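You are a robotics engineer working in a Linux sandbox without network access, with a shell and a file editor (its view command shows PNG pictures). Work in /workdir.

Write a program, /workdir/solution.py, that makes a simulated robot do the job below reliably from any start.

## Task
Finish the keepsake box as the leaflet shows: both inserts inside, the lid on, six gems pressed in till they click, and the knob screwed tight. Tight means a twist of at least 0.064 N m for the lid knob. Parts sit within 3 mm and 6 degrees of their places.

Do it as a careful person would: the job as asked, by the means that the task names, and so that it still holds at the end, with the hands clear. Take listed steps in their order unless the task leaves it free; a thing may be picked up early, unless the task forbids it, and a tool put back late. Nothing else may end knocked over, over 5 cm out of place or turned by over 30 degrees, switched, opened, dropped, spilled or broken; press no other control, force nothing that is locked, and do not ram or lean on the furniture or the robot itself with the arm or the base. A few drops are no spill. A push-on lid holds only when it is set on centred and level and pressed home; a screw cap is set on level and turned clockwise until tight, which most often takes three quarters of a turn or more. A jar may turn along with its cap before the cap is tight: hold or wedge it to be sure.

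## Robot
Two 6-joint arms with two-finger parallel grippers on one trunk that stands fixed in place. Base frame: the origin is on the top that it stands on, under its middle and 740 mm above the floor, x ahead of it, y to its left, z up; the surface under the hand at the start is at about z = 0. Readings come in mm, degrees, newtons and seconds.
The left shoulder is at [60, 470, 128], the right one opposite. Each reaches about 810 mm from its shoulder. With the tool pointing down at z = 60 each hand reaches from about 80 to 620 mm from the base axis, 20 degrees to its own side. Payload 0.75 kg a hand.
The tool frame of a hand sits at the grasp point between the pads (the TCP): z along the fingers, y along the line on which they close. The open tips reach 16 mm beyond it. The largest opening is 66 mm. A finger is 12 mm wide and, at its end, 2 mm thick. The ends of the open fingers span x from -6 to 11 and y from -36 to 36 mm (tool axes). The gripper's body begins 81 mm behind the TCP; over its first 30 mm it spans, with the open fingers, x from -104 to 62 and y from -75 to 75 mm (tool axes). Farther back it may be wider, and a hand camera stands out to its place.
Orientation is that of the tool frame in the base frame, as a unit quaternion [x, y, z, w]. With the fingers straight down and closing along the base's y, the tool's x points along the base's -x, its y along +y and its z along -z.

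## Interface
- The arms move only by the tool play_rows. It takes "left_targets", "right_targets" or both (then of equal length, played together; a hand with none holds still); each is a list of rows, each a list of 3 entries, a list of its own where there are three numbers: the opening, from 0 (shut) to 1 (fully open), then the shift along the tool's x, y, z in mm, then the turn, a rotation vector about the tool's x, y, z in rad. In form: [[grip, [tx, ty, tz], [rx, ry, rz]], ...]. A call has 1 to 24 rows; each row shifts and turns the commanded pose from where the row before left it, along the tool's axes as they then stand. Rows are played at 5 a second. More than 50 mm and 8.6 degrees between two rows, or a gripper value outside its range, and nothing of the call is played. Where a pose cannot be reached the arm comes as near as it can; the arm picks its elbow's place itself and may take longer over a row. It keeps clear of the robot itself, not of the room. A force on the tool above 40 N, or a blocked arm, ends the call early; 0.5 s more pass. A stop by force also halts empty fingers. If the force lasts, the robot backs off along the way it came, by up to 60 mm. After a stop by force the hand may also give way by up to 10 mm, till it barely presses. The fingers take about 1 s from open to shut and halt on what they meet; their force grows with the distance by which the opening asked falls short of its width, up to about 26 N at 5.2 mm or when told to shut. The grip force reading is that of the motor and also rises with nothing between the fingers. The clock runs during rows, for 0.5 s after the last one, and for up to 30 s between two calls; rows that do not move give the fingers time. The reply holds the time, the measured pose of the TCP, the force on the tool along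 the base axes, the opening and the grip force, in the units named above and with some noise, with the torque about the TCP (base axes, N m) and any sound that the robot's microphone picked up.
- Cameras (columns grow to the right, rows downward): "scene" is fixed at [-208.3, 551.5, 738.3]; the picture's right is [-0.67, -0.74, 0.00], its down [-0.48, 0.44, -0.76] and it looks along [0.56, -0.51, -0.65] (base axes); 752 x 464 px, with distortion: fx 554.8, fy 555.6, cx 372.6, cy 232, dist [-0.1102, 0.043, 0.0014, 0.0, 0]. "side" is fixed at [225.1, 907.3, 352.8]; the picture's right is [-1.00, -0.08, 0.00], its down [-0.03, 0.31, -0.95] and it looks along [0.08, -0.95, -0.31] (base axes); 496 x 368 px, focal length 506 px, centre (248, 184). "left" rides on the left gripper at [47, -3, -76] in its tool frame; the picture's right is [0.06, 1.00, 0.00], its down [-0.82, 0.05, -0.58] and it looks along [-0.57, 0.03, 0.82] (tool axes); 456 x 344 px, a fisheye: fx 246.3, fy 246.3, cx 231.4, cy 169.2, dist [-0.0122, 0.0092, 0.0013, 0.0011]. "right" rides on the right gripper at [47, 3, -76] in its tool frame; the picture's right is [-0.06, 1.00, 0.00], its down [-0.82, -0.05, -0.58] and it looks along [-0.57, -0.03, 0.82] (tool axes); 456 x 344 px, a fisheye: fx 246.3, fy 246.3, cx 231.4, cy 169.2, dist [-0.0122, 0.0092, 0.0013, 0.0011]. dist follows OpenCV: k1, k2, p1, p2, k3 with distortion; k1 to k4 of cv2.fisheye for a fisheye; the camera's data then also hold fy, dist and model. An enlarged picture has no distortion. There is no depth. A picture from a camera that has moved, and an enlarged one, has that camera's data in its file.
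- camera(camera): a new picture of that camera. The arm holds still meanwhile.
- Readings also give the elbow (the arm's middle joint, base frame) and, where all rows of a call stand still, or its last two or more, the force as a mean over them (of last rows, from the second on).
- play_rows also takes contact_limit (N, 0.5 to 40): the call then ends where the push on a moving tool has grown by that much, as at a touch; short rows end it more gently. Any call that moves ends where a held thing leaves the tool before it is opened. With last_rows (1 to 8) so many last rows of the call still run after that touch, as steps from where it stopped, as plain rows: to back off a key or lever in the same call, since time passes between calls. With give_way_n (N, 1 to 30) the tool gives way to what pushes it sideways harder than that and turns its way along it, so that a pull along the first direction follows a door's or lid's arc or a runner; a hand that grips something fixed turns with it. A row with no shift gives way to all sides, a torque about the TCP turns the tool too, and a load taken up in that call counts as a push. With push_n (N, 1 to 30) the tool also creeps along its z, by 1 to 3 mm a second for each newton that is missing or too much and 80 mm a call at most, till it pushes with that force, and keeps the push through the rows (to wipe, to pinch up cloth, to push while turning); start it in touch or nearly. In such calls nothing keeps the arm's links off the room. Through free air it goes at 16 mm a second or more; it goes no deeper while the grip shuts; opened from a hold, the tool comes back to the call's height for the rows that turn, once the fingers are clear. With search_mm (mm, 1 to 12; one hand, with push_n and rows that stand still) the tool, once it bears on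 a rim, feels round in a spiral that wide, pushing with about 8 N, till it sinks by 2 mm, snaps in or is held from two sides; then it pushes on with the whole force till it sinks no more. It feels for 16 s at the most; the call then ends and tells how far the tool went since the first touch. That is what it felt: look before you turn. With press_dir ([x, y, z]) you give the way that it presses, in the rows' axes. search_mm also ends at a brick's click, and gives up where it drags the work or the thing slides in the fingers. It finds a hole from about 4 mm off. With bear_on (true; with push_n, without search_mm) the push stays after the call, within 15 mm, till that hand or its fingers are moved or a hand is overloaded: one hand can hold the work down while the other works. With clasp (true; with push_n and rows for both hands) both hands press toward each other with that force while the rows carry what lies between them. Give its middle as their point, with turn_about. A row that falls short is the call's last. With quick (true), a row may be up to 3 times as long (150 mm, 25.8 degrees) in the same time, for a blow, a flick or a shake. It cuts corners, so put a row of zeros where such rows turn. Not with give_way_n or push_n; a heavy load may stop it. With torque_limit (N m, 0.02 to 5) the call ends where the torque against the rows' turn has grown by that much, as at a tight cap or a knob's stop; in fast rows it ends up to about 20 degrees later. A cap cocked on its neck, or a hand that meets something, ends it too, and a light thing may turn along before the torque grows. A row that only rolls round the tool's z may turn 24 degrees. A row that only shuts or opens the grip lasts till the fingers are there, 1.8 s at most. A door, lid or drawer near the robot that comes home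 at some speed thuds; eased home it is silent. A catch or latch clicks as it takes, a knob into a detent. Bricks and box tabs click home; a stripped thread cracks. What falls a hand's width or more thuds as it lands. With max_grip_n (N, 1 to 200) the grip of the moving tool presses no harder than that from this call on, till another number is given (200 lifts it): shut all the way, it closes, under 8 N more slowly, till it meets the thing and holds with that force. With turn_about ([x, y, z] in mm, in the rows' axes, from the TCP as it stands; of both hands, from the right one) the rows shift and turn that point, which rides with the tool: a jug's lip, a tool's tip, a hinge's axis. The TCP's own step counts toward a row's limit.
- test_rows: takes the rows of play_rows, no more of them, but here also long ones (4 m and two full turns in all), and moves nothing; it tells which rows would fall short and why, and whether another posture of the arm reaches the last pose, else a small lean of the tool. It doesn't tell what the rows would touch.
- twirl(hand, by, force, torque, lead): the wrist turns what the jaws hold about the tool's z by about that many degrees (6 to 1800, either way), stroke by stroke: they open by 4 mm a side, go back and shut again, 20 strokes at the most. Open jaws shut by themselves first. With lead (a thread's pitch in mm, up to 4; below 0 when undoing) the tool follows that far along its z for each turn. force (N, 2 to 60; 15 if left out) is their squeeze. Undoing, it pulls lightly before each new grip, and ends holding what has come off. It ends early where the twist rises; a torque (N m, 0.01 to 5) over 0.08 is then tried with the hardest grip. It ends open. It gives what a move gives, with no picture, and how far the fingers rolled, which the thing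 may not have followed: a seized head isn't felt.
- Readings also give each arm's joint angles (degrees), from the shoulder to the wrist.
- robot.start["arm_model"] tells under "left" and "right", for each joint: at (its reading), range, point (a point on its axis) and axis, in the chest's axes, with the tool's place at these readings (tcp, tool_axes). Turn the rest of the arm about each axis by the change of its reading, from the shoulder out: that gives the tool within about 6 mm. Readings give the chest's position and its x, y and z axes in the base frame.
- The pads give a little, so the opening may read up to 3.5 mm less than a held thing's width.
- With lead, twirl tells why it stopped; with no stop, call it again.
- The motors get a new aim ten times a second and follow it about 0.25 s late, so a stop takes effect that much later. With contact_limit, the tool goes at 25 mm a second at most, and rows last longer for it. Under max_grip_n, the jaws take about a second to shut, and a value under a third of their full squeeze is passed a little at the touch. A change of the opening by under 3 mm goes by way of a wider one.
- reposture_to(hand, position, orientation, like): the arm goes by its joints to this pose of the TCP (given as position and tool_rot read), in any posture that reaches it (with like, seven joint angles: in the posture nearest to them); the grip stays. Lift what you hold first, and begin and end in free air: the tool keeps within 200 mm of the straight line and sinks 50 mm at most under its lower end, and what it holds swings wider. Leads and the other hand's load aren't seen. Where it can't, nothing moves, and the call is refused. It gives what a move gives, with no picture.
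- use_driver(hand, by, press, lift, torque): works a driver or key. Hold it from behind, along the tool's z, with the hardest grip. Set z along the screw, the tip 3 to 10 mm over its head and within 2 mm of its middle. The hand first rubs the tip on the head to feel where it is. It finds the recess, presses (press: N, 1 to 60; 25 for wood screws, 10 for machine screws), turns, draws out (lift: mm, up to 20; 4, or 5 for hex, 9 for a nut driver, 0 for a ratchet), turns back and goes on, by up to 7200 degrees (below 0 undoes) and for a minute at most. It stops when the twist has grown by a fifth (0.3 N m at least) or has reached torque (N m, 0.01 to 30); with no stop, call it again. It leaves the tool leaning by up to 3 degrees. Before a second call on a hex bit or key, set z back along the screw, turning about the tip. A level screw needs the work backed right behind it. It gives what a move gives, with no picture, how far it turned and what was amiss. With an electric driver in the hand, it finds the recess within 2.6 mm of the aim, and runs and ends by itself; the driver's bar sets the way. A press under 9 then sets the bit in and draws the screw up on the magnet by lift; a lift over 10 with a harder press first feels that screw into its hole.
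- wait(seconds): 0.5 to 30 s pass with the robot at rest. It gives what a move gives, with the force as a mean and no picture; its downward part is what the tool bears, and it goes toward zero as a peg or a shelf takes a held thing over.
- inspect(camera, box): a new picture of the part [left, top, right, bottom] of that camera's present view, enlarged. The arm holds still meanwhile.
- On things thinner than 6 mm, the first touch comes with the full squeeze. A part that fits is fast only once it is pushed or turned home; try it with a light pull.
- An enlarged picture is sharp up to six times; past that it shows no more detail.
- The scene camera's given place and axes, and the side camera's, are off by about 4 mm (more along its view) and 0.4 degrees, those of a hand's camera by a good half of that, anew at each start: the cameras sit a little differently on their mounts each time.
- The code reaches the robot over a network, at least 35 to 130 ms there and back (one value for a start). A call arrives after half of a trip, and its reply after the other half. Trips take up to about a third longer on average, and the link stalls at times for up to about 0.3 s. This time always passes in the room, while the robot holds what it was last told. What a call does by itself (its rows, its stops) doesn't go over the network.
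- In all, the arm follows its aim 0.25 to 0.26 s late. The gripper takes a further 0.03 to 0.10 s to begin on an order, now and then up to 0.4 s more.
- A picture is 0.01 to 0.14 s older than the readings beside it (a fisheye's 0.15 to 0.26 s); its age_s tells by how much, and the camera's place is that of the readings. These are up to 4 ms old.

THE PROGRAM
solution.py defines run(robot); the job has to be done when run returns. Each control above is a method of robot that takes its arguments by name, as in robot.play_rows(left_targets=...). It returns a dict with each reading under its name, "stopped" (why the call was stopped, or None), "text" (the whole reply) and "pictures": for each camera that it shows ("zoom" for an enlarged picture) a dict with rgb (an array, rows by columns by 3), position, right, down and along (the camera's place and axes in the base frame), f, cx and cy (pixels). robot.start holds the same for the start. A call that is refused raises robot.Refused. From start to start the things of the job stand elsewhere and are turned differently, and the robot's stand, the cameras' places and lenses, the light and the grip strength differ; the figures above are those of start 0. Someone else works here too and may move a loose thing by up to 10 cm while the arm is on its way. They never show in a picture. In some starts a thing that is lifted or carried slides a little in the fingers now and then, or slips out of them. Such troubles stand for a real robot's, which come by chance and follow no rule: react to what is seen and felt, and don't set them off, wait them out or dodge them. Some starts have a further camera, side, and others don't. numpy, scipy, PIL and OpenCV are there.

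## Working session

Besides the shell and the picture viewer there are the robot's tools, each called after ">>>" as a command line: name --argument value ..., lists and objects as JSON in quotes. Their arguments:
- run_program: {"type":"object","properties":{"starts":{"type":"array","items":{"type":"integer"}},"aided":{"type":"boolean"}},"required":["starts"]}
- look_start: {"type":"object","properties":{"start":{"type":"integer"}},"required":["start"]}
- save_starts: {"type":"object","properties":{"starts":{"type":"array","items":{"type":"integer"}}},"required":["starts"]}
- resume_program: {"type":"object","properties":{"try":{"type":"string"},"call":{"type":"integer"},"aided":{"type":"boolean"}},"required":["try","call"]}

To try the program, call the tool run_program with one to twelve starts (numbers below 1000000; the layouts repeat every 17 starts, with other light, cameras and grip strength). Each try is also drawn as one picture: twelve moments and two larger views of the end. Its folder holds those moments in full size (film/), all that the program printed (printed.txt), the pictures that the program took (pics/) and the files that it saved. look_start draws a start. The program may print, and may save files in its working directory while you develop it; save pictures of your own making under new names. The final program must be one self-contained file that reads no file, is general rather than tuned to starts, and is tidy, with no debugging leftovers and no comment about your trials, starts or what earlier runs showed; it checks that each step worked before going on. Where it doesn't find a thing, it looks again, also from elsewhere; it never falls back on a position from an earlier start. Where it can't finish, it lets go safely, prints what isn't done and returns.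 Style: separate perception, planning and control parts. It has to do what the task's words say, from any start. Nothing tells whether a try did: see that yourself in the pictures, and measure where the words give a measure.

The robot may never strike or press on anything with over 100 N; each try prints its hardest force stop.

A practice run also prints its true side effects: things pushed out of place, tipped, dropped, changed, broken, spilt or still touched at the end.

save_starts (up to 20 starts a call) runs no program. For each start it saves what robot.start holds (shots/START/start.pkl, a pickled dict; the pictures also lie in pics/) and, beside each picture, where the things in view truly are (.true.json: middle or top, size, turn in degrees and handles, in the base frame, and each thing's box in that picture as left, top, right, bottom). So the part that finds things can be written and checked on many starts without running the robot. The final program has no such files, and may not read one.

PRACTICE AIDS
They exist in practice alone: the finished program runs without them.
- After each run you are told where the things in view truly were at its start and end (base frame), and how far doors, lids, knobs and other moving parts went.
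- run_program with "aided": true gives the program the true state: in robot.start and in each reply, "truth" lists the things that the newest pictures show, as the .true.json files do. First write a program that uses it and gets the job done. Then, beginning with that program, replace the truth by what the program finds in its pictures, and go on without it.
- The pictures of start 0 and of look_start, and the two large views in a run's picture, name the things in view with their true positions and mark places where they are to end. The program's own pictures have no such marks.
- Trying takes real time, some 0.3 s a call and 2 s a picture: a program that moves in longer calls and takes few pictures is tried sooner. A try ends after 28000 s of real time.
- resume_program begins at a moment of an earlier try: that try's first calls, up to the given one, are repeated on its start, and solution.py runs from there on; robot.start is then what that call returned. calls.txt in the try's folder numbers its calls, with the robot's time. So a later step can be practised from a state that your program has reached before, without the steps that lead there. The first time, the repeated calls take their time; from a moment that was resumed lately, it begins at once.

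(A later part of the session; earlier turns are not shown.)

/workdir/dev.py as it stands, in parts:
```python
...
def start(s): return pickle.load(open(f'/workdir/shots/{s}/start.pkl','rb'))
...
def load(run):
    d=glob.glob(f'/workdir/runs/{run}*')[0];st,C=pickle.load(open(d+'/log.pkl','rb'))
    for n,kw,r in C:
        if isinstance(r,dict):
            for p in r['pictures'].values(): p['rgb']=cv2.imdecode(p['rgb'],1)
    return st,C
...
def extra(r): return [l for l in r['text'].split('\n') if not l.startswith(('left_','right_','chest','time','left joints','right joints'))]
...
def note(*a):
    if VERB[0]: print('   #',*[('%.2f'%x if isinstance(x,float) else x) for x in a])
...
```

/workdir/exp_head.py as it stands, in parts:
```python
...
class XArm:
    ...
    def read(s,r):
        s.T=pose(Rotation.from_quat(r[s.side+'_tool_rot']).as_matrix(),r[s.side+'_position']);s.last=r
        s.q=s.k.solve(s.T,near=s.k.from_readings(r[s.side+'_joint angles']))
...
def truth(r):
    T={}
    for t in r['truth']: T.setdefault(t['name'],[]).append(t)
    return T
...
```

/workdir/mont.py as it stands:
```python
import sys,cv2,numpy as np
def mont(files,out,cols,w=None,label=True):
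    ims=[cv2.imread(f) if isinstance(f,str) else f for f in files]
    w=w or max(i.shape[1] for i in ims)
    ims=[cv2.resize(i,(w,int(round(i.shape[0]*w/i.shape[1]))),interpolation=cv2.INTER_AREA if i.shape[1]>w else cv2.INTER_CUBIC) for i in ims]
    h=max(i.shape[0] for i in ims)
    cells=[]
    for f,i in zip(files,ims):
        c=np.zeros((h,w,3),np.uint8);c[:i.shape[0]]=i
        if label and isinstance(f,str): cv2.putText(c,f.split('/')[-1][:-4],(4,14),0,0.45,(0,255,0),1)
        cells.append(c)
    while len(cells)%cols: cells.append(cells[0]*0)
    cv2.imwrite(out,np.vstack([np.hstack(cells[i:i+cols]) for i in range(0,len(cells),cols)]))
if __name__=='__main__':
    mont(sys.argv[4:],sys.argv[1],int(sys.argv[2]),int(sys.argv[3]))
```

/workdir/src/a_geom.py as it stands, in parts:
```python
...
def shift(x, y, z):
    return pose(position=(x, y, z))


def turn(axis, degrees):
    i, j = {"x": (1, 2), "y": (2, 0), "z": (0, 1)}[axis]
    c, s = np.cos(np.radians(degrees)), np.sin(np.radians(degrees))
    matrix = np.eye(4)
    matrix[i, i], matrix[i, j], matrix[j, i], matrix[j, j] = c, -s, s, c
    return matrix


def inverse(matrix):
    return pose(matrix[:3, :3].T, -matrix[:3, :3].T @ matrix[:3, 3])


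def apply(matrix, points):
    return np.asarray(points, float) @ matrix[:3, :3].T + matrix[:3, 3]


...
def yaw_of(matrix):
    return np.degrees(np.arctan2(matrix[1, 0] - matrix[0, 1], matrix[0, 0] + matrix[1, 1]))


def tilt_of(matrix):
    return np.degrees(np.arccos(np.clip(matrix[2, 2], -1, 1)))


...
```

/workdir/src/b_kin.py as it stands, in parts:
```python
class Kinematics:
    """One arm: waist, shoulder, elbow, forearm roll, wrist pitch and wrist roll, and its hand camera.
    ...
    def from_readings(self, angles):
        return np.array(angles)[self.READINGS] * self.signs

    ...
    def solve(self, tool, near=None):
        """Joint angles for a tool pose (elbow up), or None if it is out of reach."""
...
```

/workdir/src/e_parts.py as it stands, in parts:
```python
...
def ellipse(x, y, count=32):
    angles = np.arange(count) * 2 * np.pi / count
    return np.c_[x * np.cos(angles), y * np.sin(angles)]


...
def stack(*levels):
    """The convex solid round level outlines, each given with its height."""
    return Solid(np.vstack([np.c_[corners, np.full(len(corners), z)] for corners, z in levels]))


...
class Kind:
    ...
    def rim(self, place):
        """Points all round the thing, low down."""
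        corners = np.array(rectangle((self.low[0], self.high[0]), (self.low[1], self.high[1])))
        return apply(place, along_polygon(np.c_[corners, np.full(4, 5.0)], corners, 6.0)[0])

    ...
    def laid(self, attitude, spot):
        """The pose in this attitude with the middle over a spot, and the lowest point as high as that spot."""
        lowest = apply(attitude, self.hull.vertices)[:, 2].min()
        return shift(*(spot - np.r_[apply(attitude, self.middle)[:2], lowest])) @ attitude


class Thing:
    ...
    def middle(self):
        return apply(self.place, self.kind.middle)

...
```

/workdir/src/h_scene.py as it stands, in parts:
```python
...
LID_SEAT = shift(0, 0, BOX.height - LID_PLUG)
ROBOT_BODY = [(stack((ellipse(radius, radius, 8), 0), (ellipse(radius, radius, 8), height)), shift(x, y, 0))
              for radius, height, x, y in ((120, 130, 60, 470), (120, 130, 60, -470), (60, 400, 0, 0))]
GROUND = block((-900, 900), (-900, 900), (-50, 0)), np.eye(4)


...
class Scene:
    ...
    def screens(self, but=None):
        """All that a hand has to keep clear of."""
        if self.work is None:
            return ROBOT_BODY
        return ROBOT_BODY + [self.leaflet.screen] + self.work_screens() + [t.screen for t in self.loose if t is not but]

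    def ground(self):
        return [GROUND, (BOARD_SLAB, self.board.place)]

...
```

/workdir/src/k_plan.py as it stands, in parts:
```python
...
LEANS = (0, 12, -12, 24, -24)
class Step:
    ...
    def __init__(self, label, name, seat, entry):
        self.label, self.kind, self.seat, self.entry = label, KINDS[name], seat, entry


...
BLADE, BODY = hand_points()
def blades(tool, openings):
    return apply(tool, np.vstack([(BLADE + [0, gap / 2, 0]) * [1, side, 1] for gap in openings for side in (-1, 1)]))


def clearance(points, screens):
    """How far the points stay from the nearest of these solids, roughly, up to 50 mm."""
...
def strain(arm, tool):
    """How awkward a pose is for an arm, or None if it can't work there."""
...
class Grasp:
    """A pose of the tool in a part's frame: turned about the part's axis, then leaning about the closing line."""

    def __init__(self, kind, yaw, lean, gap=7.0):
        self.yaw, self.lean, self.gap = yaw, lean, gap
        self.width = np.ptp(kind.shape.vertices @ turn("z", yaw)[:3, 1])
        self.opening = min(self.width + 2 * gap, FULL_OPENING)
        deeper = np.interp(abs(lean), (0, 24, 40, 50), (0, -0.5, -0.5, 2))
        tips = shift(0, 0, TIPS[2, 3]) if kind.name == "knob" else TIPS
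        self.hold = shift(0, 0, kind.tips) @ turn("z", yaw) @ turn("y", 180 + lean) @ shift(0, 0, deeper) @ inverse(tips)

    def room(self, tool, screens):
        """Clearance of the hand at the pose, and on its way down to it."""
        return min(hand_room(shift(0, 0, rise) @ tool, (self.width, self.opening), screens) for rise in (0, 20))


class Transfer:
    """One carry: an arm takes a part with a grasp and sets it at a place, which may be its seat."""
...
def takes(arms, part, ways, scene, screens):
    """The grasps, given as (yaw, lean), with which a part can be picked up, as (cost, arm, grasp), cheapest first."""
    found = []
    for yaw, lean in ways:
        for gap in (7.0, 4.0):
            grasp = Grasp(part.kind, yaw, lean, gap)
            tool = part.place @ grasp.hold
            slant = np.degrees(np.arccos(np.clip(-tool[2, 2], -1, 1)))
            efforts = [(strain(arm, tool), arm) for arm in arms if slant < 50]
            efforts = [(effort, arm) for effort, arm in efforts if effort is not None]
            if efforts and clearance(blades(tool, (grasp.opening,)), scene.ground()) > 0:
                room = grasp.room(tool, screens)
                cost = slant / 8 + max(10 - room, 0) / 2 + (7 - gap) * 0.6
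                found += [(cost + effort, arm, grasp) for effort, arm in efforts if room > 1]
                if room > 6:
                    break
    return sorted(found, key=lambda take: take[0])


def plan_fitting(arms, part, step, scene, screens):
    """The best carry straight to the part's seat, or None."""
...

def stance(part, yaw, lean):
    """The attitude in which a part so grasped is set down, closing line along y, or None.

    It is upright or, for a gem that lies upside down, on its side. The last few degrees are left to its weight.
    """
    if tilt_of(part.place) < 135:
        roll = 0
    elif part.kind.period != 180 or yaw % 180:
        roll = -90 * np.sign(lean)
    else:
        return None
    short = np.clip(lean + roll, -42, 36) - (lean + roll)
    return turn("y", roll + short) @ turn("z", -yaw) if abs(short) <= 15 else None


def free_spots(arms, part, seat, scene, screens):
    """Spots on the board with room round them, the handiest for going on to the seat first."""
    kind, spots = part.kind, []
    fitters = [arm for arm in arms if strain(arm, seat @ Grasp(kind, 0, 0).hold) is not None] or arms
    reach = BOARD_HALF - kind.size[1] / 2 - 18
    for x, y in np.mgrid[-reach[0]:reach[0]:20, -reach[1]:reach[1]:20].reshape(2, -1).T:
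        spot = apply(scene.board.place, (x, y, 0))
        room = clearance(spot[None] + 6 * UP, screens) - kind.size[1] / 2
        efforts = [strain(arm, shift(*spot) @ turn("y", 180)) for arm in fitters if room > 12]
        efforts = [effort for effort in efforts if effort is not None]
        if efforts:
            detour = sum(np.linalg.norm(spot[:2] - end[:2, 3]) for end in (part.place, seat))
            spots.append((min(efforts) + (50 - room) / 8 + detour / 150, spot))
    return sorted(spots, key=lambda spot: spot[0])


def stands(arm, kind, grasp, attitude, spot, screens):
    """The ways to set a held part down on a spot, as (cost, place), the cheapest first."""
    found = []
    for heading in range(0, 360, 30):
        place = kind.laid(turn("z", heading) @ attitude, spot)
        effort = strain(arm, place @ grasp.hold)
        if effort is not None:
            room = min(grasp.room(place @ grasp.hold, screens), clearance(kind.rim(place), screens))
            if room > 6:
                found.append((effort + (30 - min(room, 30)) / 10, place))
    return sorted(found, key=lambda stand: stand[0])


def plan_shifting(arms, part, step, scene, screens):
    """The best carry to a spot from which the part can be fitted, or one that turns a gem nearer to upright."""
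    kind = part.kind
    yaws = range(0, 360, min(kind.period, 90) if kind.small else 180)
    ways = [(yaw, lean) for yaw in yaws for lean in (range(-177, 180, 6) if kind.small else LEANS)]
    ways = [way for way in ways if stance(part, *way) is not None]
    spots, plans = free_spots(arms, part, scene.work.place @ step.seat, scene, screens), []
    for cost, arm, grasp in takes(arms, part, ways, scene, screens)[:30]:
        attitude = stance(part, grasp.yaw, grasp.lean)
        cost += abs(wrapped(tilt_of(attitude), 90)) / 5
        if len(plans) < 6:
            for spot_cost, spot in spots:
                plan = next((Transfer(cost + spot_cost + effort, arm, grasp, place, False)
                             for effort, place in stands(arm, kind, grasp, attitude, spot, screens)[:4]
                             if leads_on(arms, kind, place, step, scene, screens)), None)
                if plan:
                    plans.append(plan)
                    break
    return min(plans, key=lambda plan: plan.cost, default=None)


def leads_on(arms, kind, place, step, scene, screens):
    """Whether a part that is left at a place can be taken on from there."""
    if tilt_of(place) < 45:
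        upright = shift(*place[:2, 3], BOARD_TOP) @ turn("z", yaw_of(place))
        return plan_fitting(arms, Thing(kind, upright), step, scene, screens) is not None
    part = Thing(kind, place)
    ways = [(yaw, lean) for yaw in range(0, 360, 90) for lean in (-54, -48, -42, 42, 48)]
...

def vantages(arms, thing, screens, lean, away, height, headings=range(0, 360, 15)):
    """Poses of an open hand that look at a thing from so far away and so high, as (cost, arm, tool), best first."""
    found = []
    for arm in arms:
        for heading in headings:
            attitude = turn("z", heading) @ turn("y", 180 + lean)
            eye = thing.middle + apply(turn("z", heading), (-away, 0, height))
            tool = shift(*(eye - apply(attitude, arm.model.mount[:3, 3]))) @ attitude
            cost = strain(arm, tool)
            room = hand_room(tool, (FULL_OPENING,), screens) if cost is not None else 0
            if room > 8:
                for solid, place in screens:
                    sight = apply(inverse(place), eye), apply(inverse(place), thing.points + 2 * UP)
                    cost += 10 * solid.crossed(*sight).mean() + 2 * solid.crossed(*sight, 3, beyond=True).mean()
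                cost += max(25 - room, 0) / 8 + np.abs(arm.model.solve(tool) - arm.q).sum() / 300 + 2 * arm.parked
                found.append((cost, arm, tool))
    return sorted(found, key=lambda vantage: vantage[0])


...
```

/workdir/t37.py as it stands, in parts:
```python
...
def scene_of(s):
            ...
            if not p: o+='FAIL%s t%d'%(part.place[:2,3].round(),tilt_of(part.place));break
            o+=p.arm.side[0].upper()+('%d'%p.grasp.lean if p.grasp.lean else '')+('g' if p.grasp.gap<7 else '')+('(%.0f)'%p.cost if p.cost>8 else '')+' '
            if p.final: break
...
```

```bash
cd /workdir
cat > t38.py <<'EOF'
from t37 import *
def setup(s):
    st=start(s);sc=scene_of(s);arms=[]
    for side in('left','right'):
        m=Kinematics(st,side);arms.append(NS(model=m,side=side,q=m.from_readings(st[side+'_joint angles']),parked=False))
    return sc,arms
def why(s,name,xy,ways):
    sc,arms=setup(s);part=min([t for t in sc.loose if t.kind.name==name],key=lambda t:np.linalg.norm(t.middle[:2]-xy));scr=sc.screens(part)
    print(s,name,part.middle,tilt_of(part.place),yaw_of(part.place),'board',sc.board.place[:3,3])
    for yaw,lean in ways:
        g=Grasp(part.kind,yaw,lean);T=part.place@g.hold;sl=np.degrees(np.arccos(-T[2,2]))
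        if sl<52: print(yaw,lean,'stance',stance(part,yaw,lean) is not None,'slant %.0f'%sl,[(strain(a,T),a.model.solve(T).round() if a.model.solve(T) is not None else None) for a in arms],'ground %.1f room %.1f'%(clearance(blades(T,(g.opening,)),sc.ground()),g.room(T,scr)),'body %.0f'%apply(T,BODY)[:,2].min())
    print(arms[0].model.low,arms[0].model.high)
if __name__=='__main__':
    why(6,'oval gem',(142,97),[(y,l) for y in(90,270) for l in(-57,-51,-45,45,51)])
    why(7,'ring insert',(206,394),[(y,l) for y in(0,180) for l in LEANS])
    why(14,'round gem',(174,-22),[(y,l) for y in range(0,360,60) for l in(-141,141)])
EOF
python3 t38.py | sed 's/np.float64//g; s/array//g' | cut -c1-230
```

```text
6 oval gem [140.    91.     8.76] 94.58738644263337 3.1277124048935363 board [300.  37.   8.]
90 45 stance True slant 52 [(None, ([ -90.,   47.,   72.,   24.,  108., -175.])), ((1.5003891056583276), ([ 91.,  31., 104., -96.,  24.,  94.]))] ground -2.0 room -45.6 body 8
90 51 stance True slant 46 [(None, ([ -90.,   42.,   78.,   23.,  100., -176.])), ((1.196364963576886), ([ 91.,  31.,  99., -72.,  25.,  71.]))] ground -2.5 room -55.3 body 18
270 -57 stance True slant 41 [((0.00886525079890304), ([-90.,  39.,  82.,  23.,  94.,   4.])), ((0.4981264104870773), ([  90.,   32.,   96.,  -55.,   29., -126.]))] ground -2.3 room -55.7 body 16
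270 -51 stance True slant 46 [((0.010012208999051536), ([-90.,  44.,  76.,  23., 101.,   4.])), ((1.35171089642503), ([  91.,   31.,  101.,  -74.,   25., -107.]))] ground -2.5 room -51.2 body 1
270 -45 stance True slant 52 [((0.6897130656037764), ([-90.,  48.,  70.,  24., 108.,   5.])), ((1.4462713604392083), ([ 91.,  31., 105., -99.,  24., -83.]))] ground -2.0 room -43.8 body -13
[-175. -104.    2. -175. -105. -175.] [175.  70. 178. 175. 126. 175.]
7 ring insert [206. 394.  20.] 0.0 38.0 board [300.  87.   8.]
0 0 stance True slant 0 [((0.16123564617298988), ([-26., -24., 153.,   0.,  51., -64.])), (None, None)] ground 14.0 room -16.0 body 104
0 12 stance True slant 12 [((0.1129337704649274), ([-14., -18., 149., -11.,  56., -45.])), (None, None)] ground 13.2 room -12.3 body 105
0 -12 stance True slant 12 [((0.4905562352451129), ([-42., -27., 156.,  16.,  50., -90.])), (None, None)] ground 13.2 room -23.5 body 90
0 24 stance True slant 24 [((0.08064866527286242), ([ -5.,  -9., 145., -18.,  63., -32.])), (None, None)] ground 12.3 room -9.8 body 77
0 -24 stance True slant 24 [((0.7211790702509951), ([ -58.,  -24.,  157.,   30.,   54., -116.])), (None, None)] ground 12.3 room -34.9 body 73
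180 0 stance True slant 0 [((0.3196284581568654), ([-28., -25., 153.,  -0.,  51., 114.])), (None, None)] ground 14.0 room -16.0 body 104
180 12 stance True slant 12 [((0.5142171687798612), ([-44., -27., 156.,  16.,  50.,  88.])), (None, None)] ground 13.2 room -24.7 body 105
180 -12 stance True slant 12 [((0.333629165604238), ([-16., -19., 150., -12.,  57., 133.])), (None, None)] ground 13.2 room -13.5 body 90
180 24 stance True slant 24 [((0.5987694763989468), ([-60., -23., 157.,  30.,  54.,  62.])), (None, None)] ground 12.3 room -37.4 body 77
180 -24 stance True slant 24 [((0.36693540424119947), ([ -6., -11., 146., -18.,  64., 147.])), (None, None)] ground 12.3 room -10.5 body 73
[-175. -104.    2. -175. -105. -175.] [175.  70. 178. 175. 126. 175.]
14 round gem [174.   -22.     6.42] 180.0 0.0 board [350.  37.   8.]
0 -141 stance True slant 39 [(None, None), ((1.3502848065951805), ([ 65.,  17., 121.,  69.,  24.,  81.]))] ground 3.0 room 10.6 body 22
0 141 stance True slant 39 [(None, ([-77.,  21., 114.,  -0.,   6.,   0.])), ((3.6819745536450457), ([ 82.,  59.,  42., -15., 116., 157.]))] ground 3.0 room 20.6 body 32
60 -141 stance True slant 39 [((3.7097710207765067), ([-89.,  60.,  40.,  29., 106.,  50.])), ((0.40184364071275924), ([ 88.,  19., 119., -66.,  29., -79.]))] ground 3.0 room -2.8 body 22
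60 141 stance True slant 39 [((0.26055023107179986), ([-62.,  32.,  93., -49.,  54., 104.])), ((3.095299416754294), ([  69.,   57.,   45.,   17.,  113., -153.]))] ground 2.5 room -3.4 body 32
120 -141 stance True slant 39 [((0.1869417020580502), ([-92.,  32.,  94.,  49.,  54.,  75.])), ((0.1402810494565252), ([ 92.,  38.,  83., -38.,  77., -56.]))] ground 3.0 room -60.1 body 22
120 141 stance True slant 39 [((3.56672675798873), ([-66.,  59.,  42., -29., 105., 130.])), ((0.30260258734715434), ([  60.,   35.,   87.,   40.,   73., -121.]))] ground 3.0 room 13.8 body 32
180 -141 stance True slant 39 [(None, ([ -77.,   20.,  116.,   -0.,    5., -180.])), (None, ([ 82.,  61.,  39., -15., 117., -23.]))] ground 3.0 room 10.6 body 22
180 141 stance True slant 39 [(None, None), ((1.3697157261508688), ([ 66.,  17., 120.,  67.,  24., -96.]))] ground 3.0 room 20.6 body 32
240 -141 stance True slant 39 [((0.18690827236314544), ([-62.,  32.,  94., -49.,  54., -75.])), ((3.2149525268006722), ([ 68.,  59.,  42.,  17., 114.,  27.]))] ground 2.5 room -13.4 body 22
240 141 stance True slant 39 [((3.56074241803266), ([ -88.,   59.,   42.,   29.,  105., -130.])), ((0.4342232167391653), ([ 87.,  18., 118., -65.,  29.,  99.]))] ground 3.0 room -0.8 body 32
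300 -141 stance True slant 39 [((3.7163005285997532), ([-65.,  60.,  40., -29., 106., -50.])), ((0.14588861528669778), ([59., 36., 87., 40., 73., 58.]))] ground 3.0 room -3.2 body 22
300 141 stance True slant 39 [((0.2605150718737015), ([ -92.,   32.,   93.,   49.,   54., -104.])), ((0.3083895503365376), ([ 91.,  37.,  84., -38.,  77., 123.]))] ground 3.0 room -57.2 body 32
[-175. -104.    2. -175. -105. -175.] [175.  70. 178. 175. 126. 175.]
```

```bash
cd /workdir; python3 - <<'EOF'
p='src/h_scene.py';s=open(p).read()
a=s.index('ROBOT_BODY');b=s.index('GROUND =')
s=s[:a]+'''ROBOT_BODY = [(stack((ellipse(radius, radius, 8), 0), (ellipse(radius, radius, 8), height)), shift(x, y, 0))
              for radius, height, x, y in ((115, 25, 60, 470), (70, 170, 60, 470), (115, 25, 60, -470),
                                           (70, 170, 60, -470), (55, 80, 0, 0), (40, 600, 0, 0))]
'''+s[b:]
open(p,'w').write(s)
p='src/k_plan.py';s=open(p).read()
s=s.replace('''    def __init__(self, kind, yaw, lean, gap=7.0):
        self.yaw, self.lean, self.gap = yaw, lean, gap
''','''    def __init__(self, kind, yaw, lean, gap=7.0, higher=0.0):
        self.yaw, self.lean = yaw, lean
''')
s=s.replace('''        self.hold = shift(0, 0, kind.tips) @ turn("z", yaw) @ turn("y", 180 + lean) @ shift(0, 0, deeper) @ inverse(tips)
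''','''        self.hold = (shift(0, 0, kind.tips + higher) @ turn("z", yaw) @ turn("y", 180 + lean)
                     @ shift(0, 0, deeper) @ inverse(tips))
''')
s=s.replace('''        for gap in (7.0, 4.0):
            grasp = Grasp(part.kind, yaw, lean, gap)
''','''        for gap, higher in [(7.0, 0.0), (4.0, 0.0)] + [(4.0, 3.0)] * (45 < abs(lean) < 135):
            grasp = Grasp(part.kind, yaw, lean, gap, higher)
''')
s=s.replace("(7 - gap) * 0.6","(7 - gap + higher) * 0.6")
a=s.index('def stance');b=s.index('def free_spots')
s=s[:a]+'''def stance(kind, yaw, lean):
    """How a part so grasped can be set down, as (roll about the closing line, degrees left to its weight), or None."""
    roll = -90 * round(lean / 90)
    for roll in sorted({roll, roll + 90 * np.sign(-roll)}, key=abs):
        short = np.clip(lean + roll, -42, 36) - (lean + roll)
        if abs(short) <= 15 and (roll % 180 == 0 or kind.period != 180 or yaw % 180):
            return roll, short
    return None


'''+s[b:]
a=s.index('def stands');b=s.index('def vantages')
s=s[:a]+'''def stands(arm, kind, grasp, attitude, spot, screens):
    """The ways to set a held part down on a spot, as (cost, heading, place), the cheapest first."""
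    found = []
    for heading in range(0, 360, 30):
        place = kind.laid(turn("z", heading) @ attitude, spot)
        effort = strain(arm, place @ grasp.hold)
        if effort is not None:
            room = min(grasp.room(place @ grasp.hold, screens), clearance(kind.rim(place), screens))
            if room > 6:
                found.append((effort + (30 - min(room, 30)) / 10, heading, place))
    return sorted(found, key=lambda stand: stand[0])


def plan_stopover(arms, arm, kind, grasp, spots, step, scene, screens):
    """The best carry of a grasped part to one of the spots, from which it can be taken on, or None."""
    roll, short = stance(kind, grasp.yaw, grasp.lean)
    released, rested = (turn("y", angle) @ turn("z", -grasp.yaw) for angle in (roll + short, roll))
    tries = ((spot_cost + effort, spot, heading, place) for spot_cost, spot in spots
             for effort, heading, place in stands(arm, kind, grasp, released, spot, screens)[:4])
    for cost, spot, heading, place in islice(tries, 60):
        left = Thing(kind, kind.laid(turn("z", heading) @ rested, spot))
        ways = [(grasp.yaw + half, side * (abs(roll) - 39)) for half in (0, 180) for side in (-1, 1)]
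        if takes(arms, left, ways, scene, screens) if roll else plan_fitting(arms, left, step, scene, screens):
            return Transfer(cost + abs(short) / 5, arm, grasp, place, False)
    return None


def plan_shifting(arms, part, step, scene, screens):
    """The best carry to a spot from which the part can be fitted; a gem is turned toward upright on the way."""
    kind, plans = part.kind, []
    yaws = range(0, 360, min(kind.period, 90) if kind.small else 180)
    ways = [(yaw, lean) for yaw in yaws for lean in (range(-177, 180, 6) if kind.small else LEANS)]
    found = takes(arms, part, [way for way in ways if stance(kind, *way)], scene, screens)
    found = [(cost + abs(stance(kind, grasp.yaw, grasp.lean)[0]) / 6, arm, grasp) for cost, arm, grasp in found]
    spots = free_spots(arms, part, scene.work.place @ step.seat, scene, screens)
    for cost, arm, grasp in sorted(found, key=lambda take: take[0])[:30]:
        plan = plan_stopover(arms, arm, kind, grasp, spots, step, scene, screens) if len(plans) < 6 else None
        if plan:
            plan.cost += cost
            plans.append(plan)
    return min(plans, key=lambda plan: plan.cost, default=None)


'''+s[b:]
open(p,'w').write(s)
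p='src/a_geom.py';s=open(p).read()
s="from itertools import islice\n\n"+s;open(p,'w').write(s)
EOF
sed -i "s/+('g' if p.grasp.gap<7 else '')/+('g' if p.grasp.opening-p.grasp.width<7.9+0.2 and part.kind.name!='lid' else '')/" t37.py
export OMP_NUM_THREADS=1 OPENBLAS_NUM_THREADS=1; (timeout 550 python3 t37.py 0 6 7 8 1 > v/o1 2>&1 & timeout 550 python3 t37.py 9 11 13 14 16 > v/o2 2>&1; wait); cat v/o1 v/o2
```

```text
0 rin:L |ear:R |lid:L |ova:L |ova:R-27 R |squ:R-3 L |squ:R |rou:L |rou:R |kno:R-3 L  9s worst 3
6 rin:L |ear:R |lid:L |ova:L-105g(22) L-57(10) L |ova:R |squ:R-3 L |squ:R |rou:R-3 L |rou:R |kno:R-3 L  13s worst 4
7 rin:L |ear:R-12 |lid:L |ova:L |ova:L |squ:L |squ:R |rou:L |rou:R |kno:R-3 L  6s worst 4
Traceback (most recent call last):
  File "/workdir/t37.py", line 36, in <module>
    p=plan_fitting(arms,part,step,sc,scr) or plan_shifting(arms,part,step,sc,scr);worst=max(worst,time.time()-t1)
                                             ~~~~~~~~~~~~~^^^^^^^^^^^^^^^^^^^^^^^
  File "/workdir/src/k_plan.py", line 196, in plan_shifting
    plan = plan_stopover(arms, arm, kind, grasp, spots, step, scene, screens) if len(plans) < 6 else None
           ~~~~~~~~~~~~~^^^^^^^^^^^^^^^^^^^^^^^^^^^^^^^^^^^^^^^^^^^^^^^^^^^^^
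  File "/workdir/src/k_plan.py", line 182, in plan_stopover
    if takes(arms, left, ways, scene, screens) if roll else plan_fitting(arms, left, step, scene, screens):
       ~~~~~^^^^^^^^^^^^^^^^^^^^^^^^^^^^^^^^^^
  File "/workdir/src/k_plan.py", line 100, in takes
    for gap, higher in [(7.0, 0.0), (4.0, 0.0)] + [(4.0, 3.0)] * (45 < abs(lean) < 135):
                                                  ~~~~~~~~~~~~~^~~~~~~~~~~~~~~~~~~~~~~~
TypeError: can't multiply sequence by non-int of type 'numpy.bool'
Traceback (most recent call last):
  File "/workdir/t37.py", line 36, in <module>
    p=plan_fitting(arms,part,step,sc,scr) or plan_shifting(arms,part,step,sc,scr);worst=max(worst,time.time()-t1)
                                             ~~~~~~~~~~~~~^^^^^^^^^^^^^^^^^^^^^^^
  File "/workdir/src/k_plan.py", line 196, in plan_shifting
    plan = plan_stopover(arms, arm, kind, grasp, spots, step, scene, screens) if len(plans) < 6 else None
           ~~~~~~~~~~~~~^^^^^^^^^^^^^^^^^^^^^^^^^^^^^^^^^^^^^^^^^^^^^^^^^^^^^
  File "/workdir/src/k_plan.py", line 182, in plan_stopover
    if takes(arms, left, ways, scene, screens) if roll else plan_fitting(arms, left, step, scene, screens):
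       ~~~~~^^^^^^^^^^^^^^^^^^^^^^^^^^^^^^^^^^
  File "/workdir/src/k_plan.py", line 100, in takes
    for gap, higher in [(7.0, 0.0), (4.0, 0.0)] + [(4.0, 3.0)] * (45 < abs(lean) < 135):
                                                  ~~~~~~~~~~~~~^~~~~~~~~~~~~~~~~~~~~~~~
TypeError: can't multiply sequence by non-int of type 'numpy.bool'
```

```bash
cd /workdir; python3 - <<'EOF'
p='src/k_plan.py';s=open(p).read()
s=s.replace('''    roll = -90 * round(lean / 90)
    for roll in sorted({roll, roll + 90 * np.sign(-roll)}, key=abs):
        short = np.clip(lean + roll, -42, 36) - (lean + roll)
''','''    for roll in (0, 90, -90, 180, -180):
        short = min(max(lean + roll, -42), 36) - (lean + roll)
''')
open(p,'w').write(s)
EOF
export OMP_NUM_THREADS=1 OPENBLAS_NUM_THREADS=1; (timeout 550 python3 t37.py  8 1 16 > v/o1 2>&1 & timeout 550 python3 t37.py 9 11 13 14  > v/o2 2>&1; wait); cat v/o1 v/o2; python3 - <<'EOF'
from dev import *
st,C=load('012')
for n,kw,r in C:
    if isinstance(r,dict) and (r.get('heard') or 'reach' in r['text'] or r['stopped']): print(r.get('heard'),r['stopped'],extra(r)[:3])
print(C[0][2].keys())
EOF
```

```text
8 rin:L |ear:L |lid:L |ova:R-3 L |ova:R-3 L |squ:L |squ:R |rou:R-3 L |rou:R-147(26) R-51(11) R |kno:R-3 L  16s worst 3
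1 rin:L |ear:R-12 |lid:L |ova:L-21(9) L |ova:R-9 L |squ:L |squ:R-3 L |rou:L |rou:R |kno:L  10s worst 2
16 rin:L |ear:R-12 |lid:L |ova:L-15 L |ova:R-21 L |squ:L-15 L |squ:L |rou:R-3 L |rou:R |kno:R-3 L  23s worst 7
9 rin:L |ear:R |lid:L-12 |ova:R-3 L |ova:R33 R |squ:R-3 L |squ:R-141(26) R-57(11) R |rou:R9 L |rou:R |kno:R  19s worst 6
11 rin:L-12 |ear:R |lid:L-24 |ova:R |ova:R-141(26) R-51(14) R |squ:R |squ:R |rou:R-3 L |rou:R |kno:R  18s worst 9
13 rin:L |ear:R-12 |lid:L |ova:L |ova:R-3 L |squ:R-3 L |squ:R-141(26) R45(11) R |rou:L-3 L |rou:R |kno:R-3 L  22s worst 7
14 rin:L |ear:R-12 |lid:L |ova:R-9 L |ova:R |squ:R-3 L |squ:R |rou:L-147(28) L51(12) L |rou:R |kno:R-3 L  15s worst 5
None stopped in row 10 (left hand): it sank and bears again, or is held from two sides; the commanded pose is now the measured one ['the left tool went since the first touch: [-4.4, 5.8, -7.1]', 'stopped in row 10 (left hand): it sank and bears again, or is held from two sides; the commanded pose is now the measured one']
snap None ['heard: snap']
snap None ['heard: snap']
None None ["right hand out of reach, approached as far as the arm can: row 1 (row 1: the arm can't take that pose from this posture; short by 0.0 mm and 4.0 degrees)"]
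None the twist at the wrist rose to the torque asked for ['fingers rolled: 27.0', 'strokes: 2', 'stopped: the twist at the wrist rose to the torque asked for']
dict_keys(['stopped', 'text', 'time', 'left_position', 'left_tool_rot', 'left_wrist_force', 'left_mean force', 'left_moment', 'left_grip_width', 'left_grip_force', 'left_joint angles', 'left_elbow', 'right_position', 'right_tool_rot', 'right_wrist_force', 'right_mean force', 'right_moment', 'right_grip_width', 'right_grip_force', 'right_joint angles', 'right_elbow', "right joints allow a turn about the tool's z of", 'chest position', 'chest axes', 'truth', 'pictures'])
```

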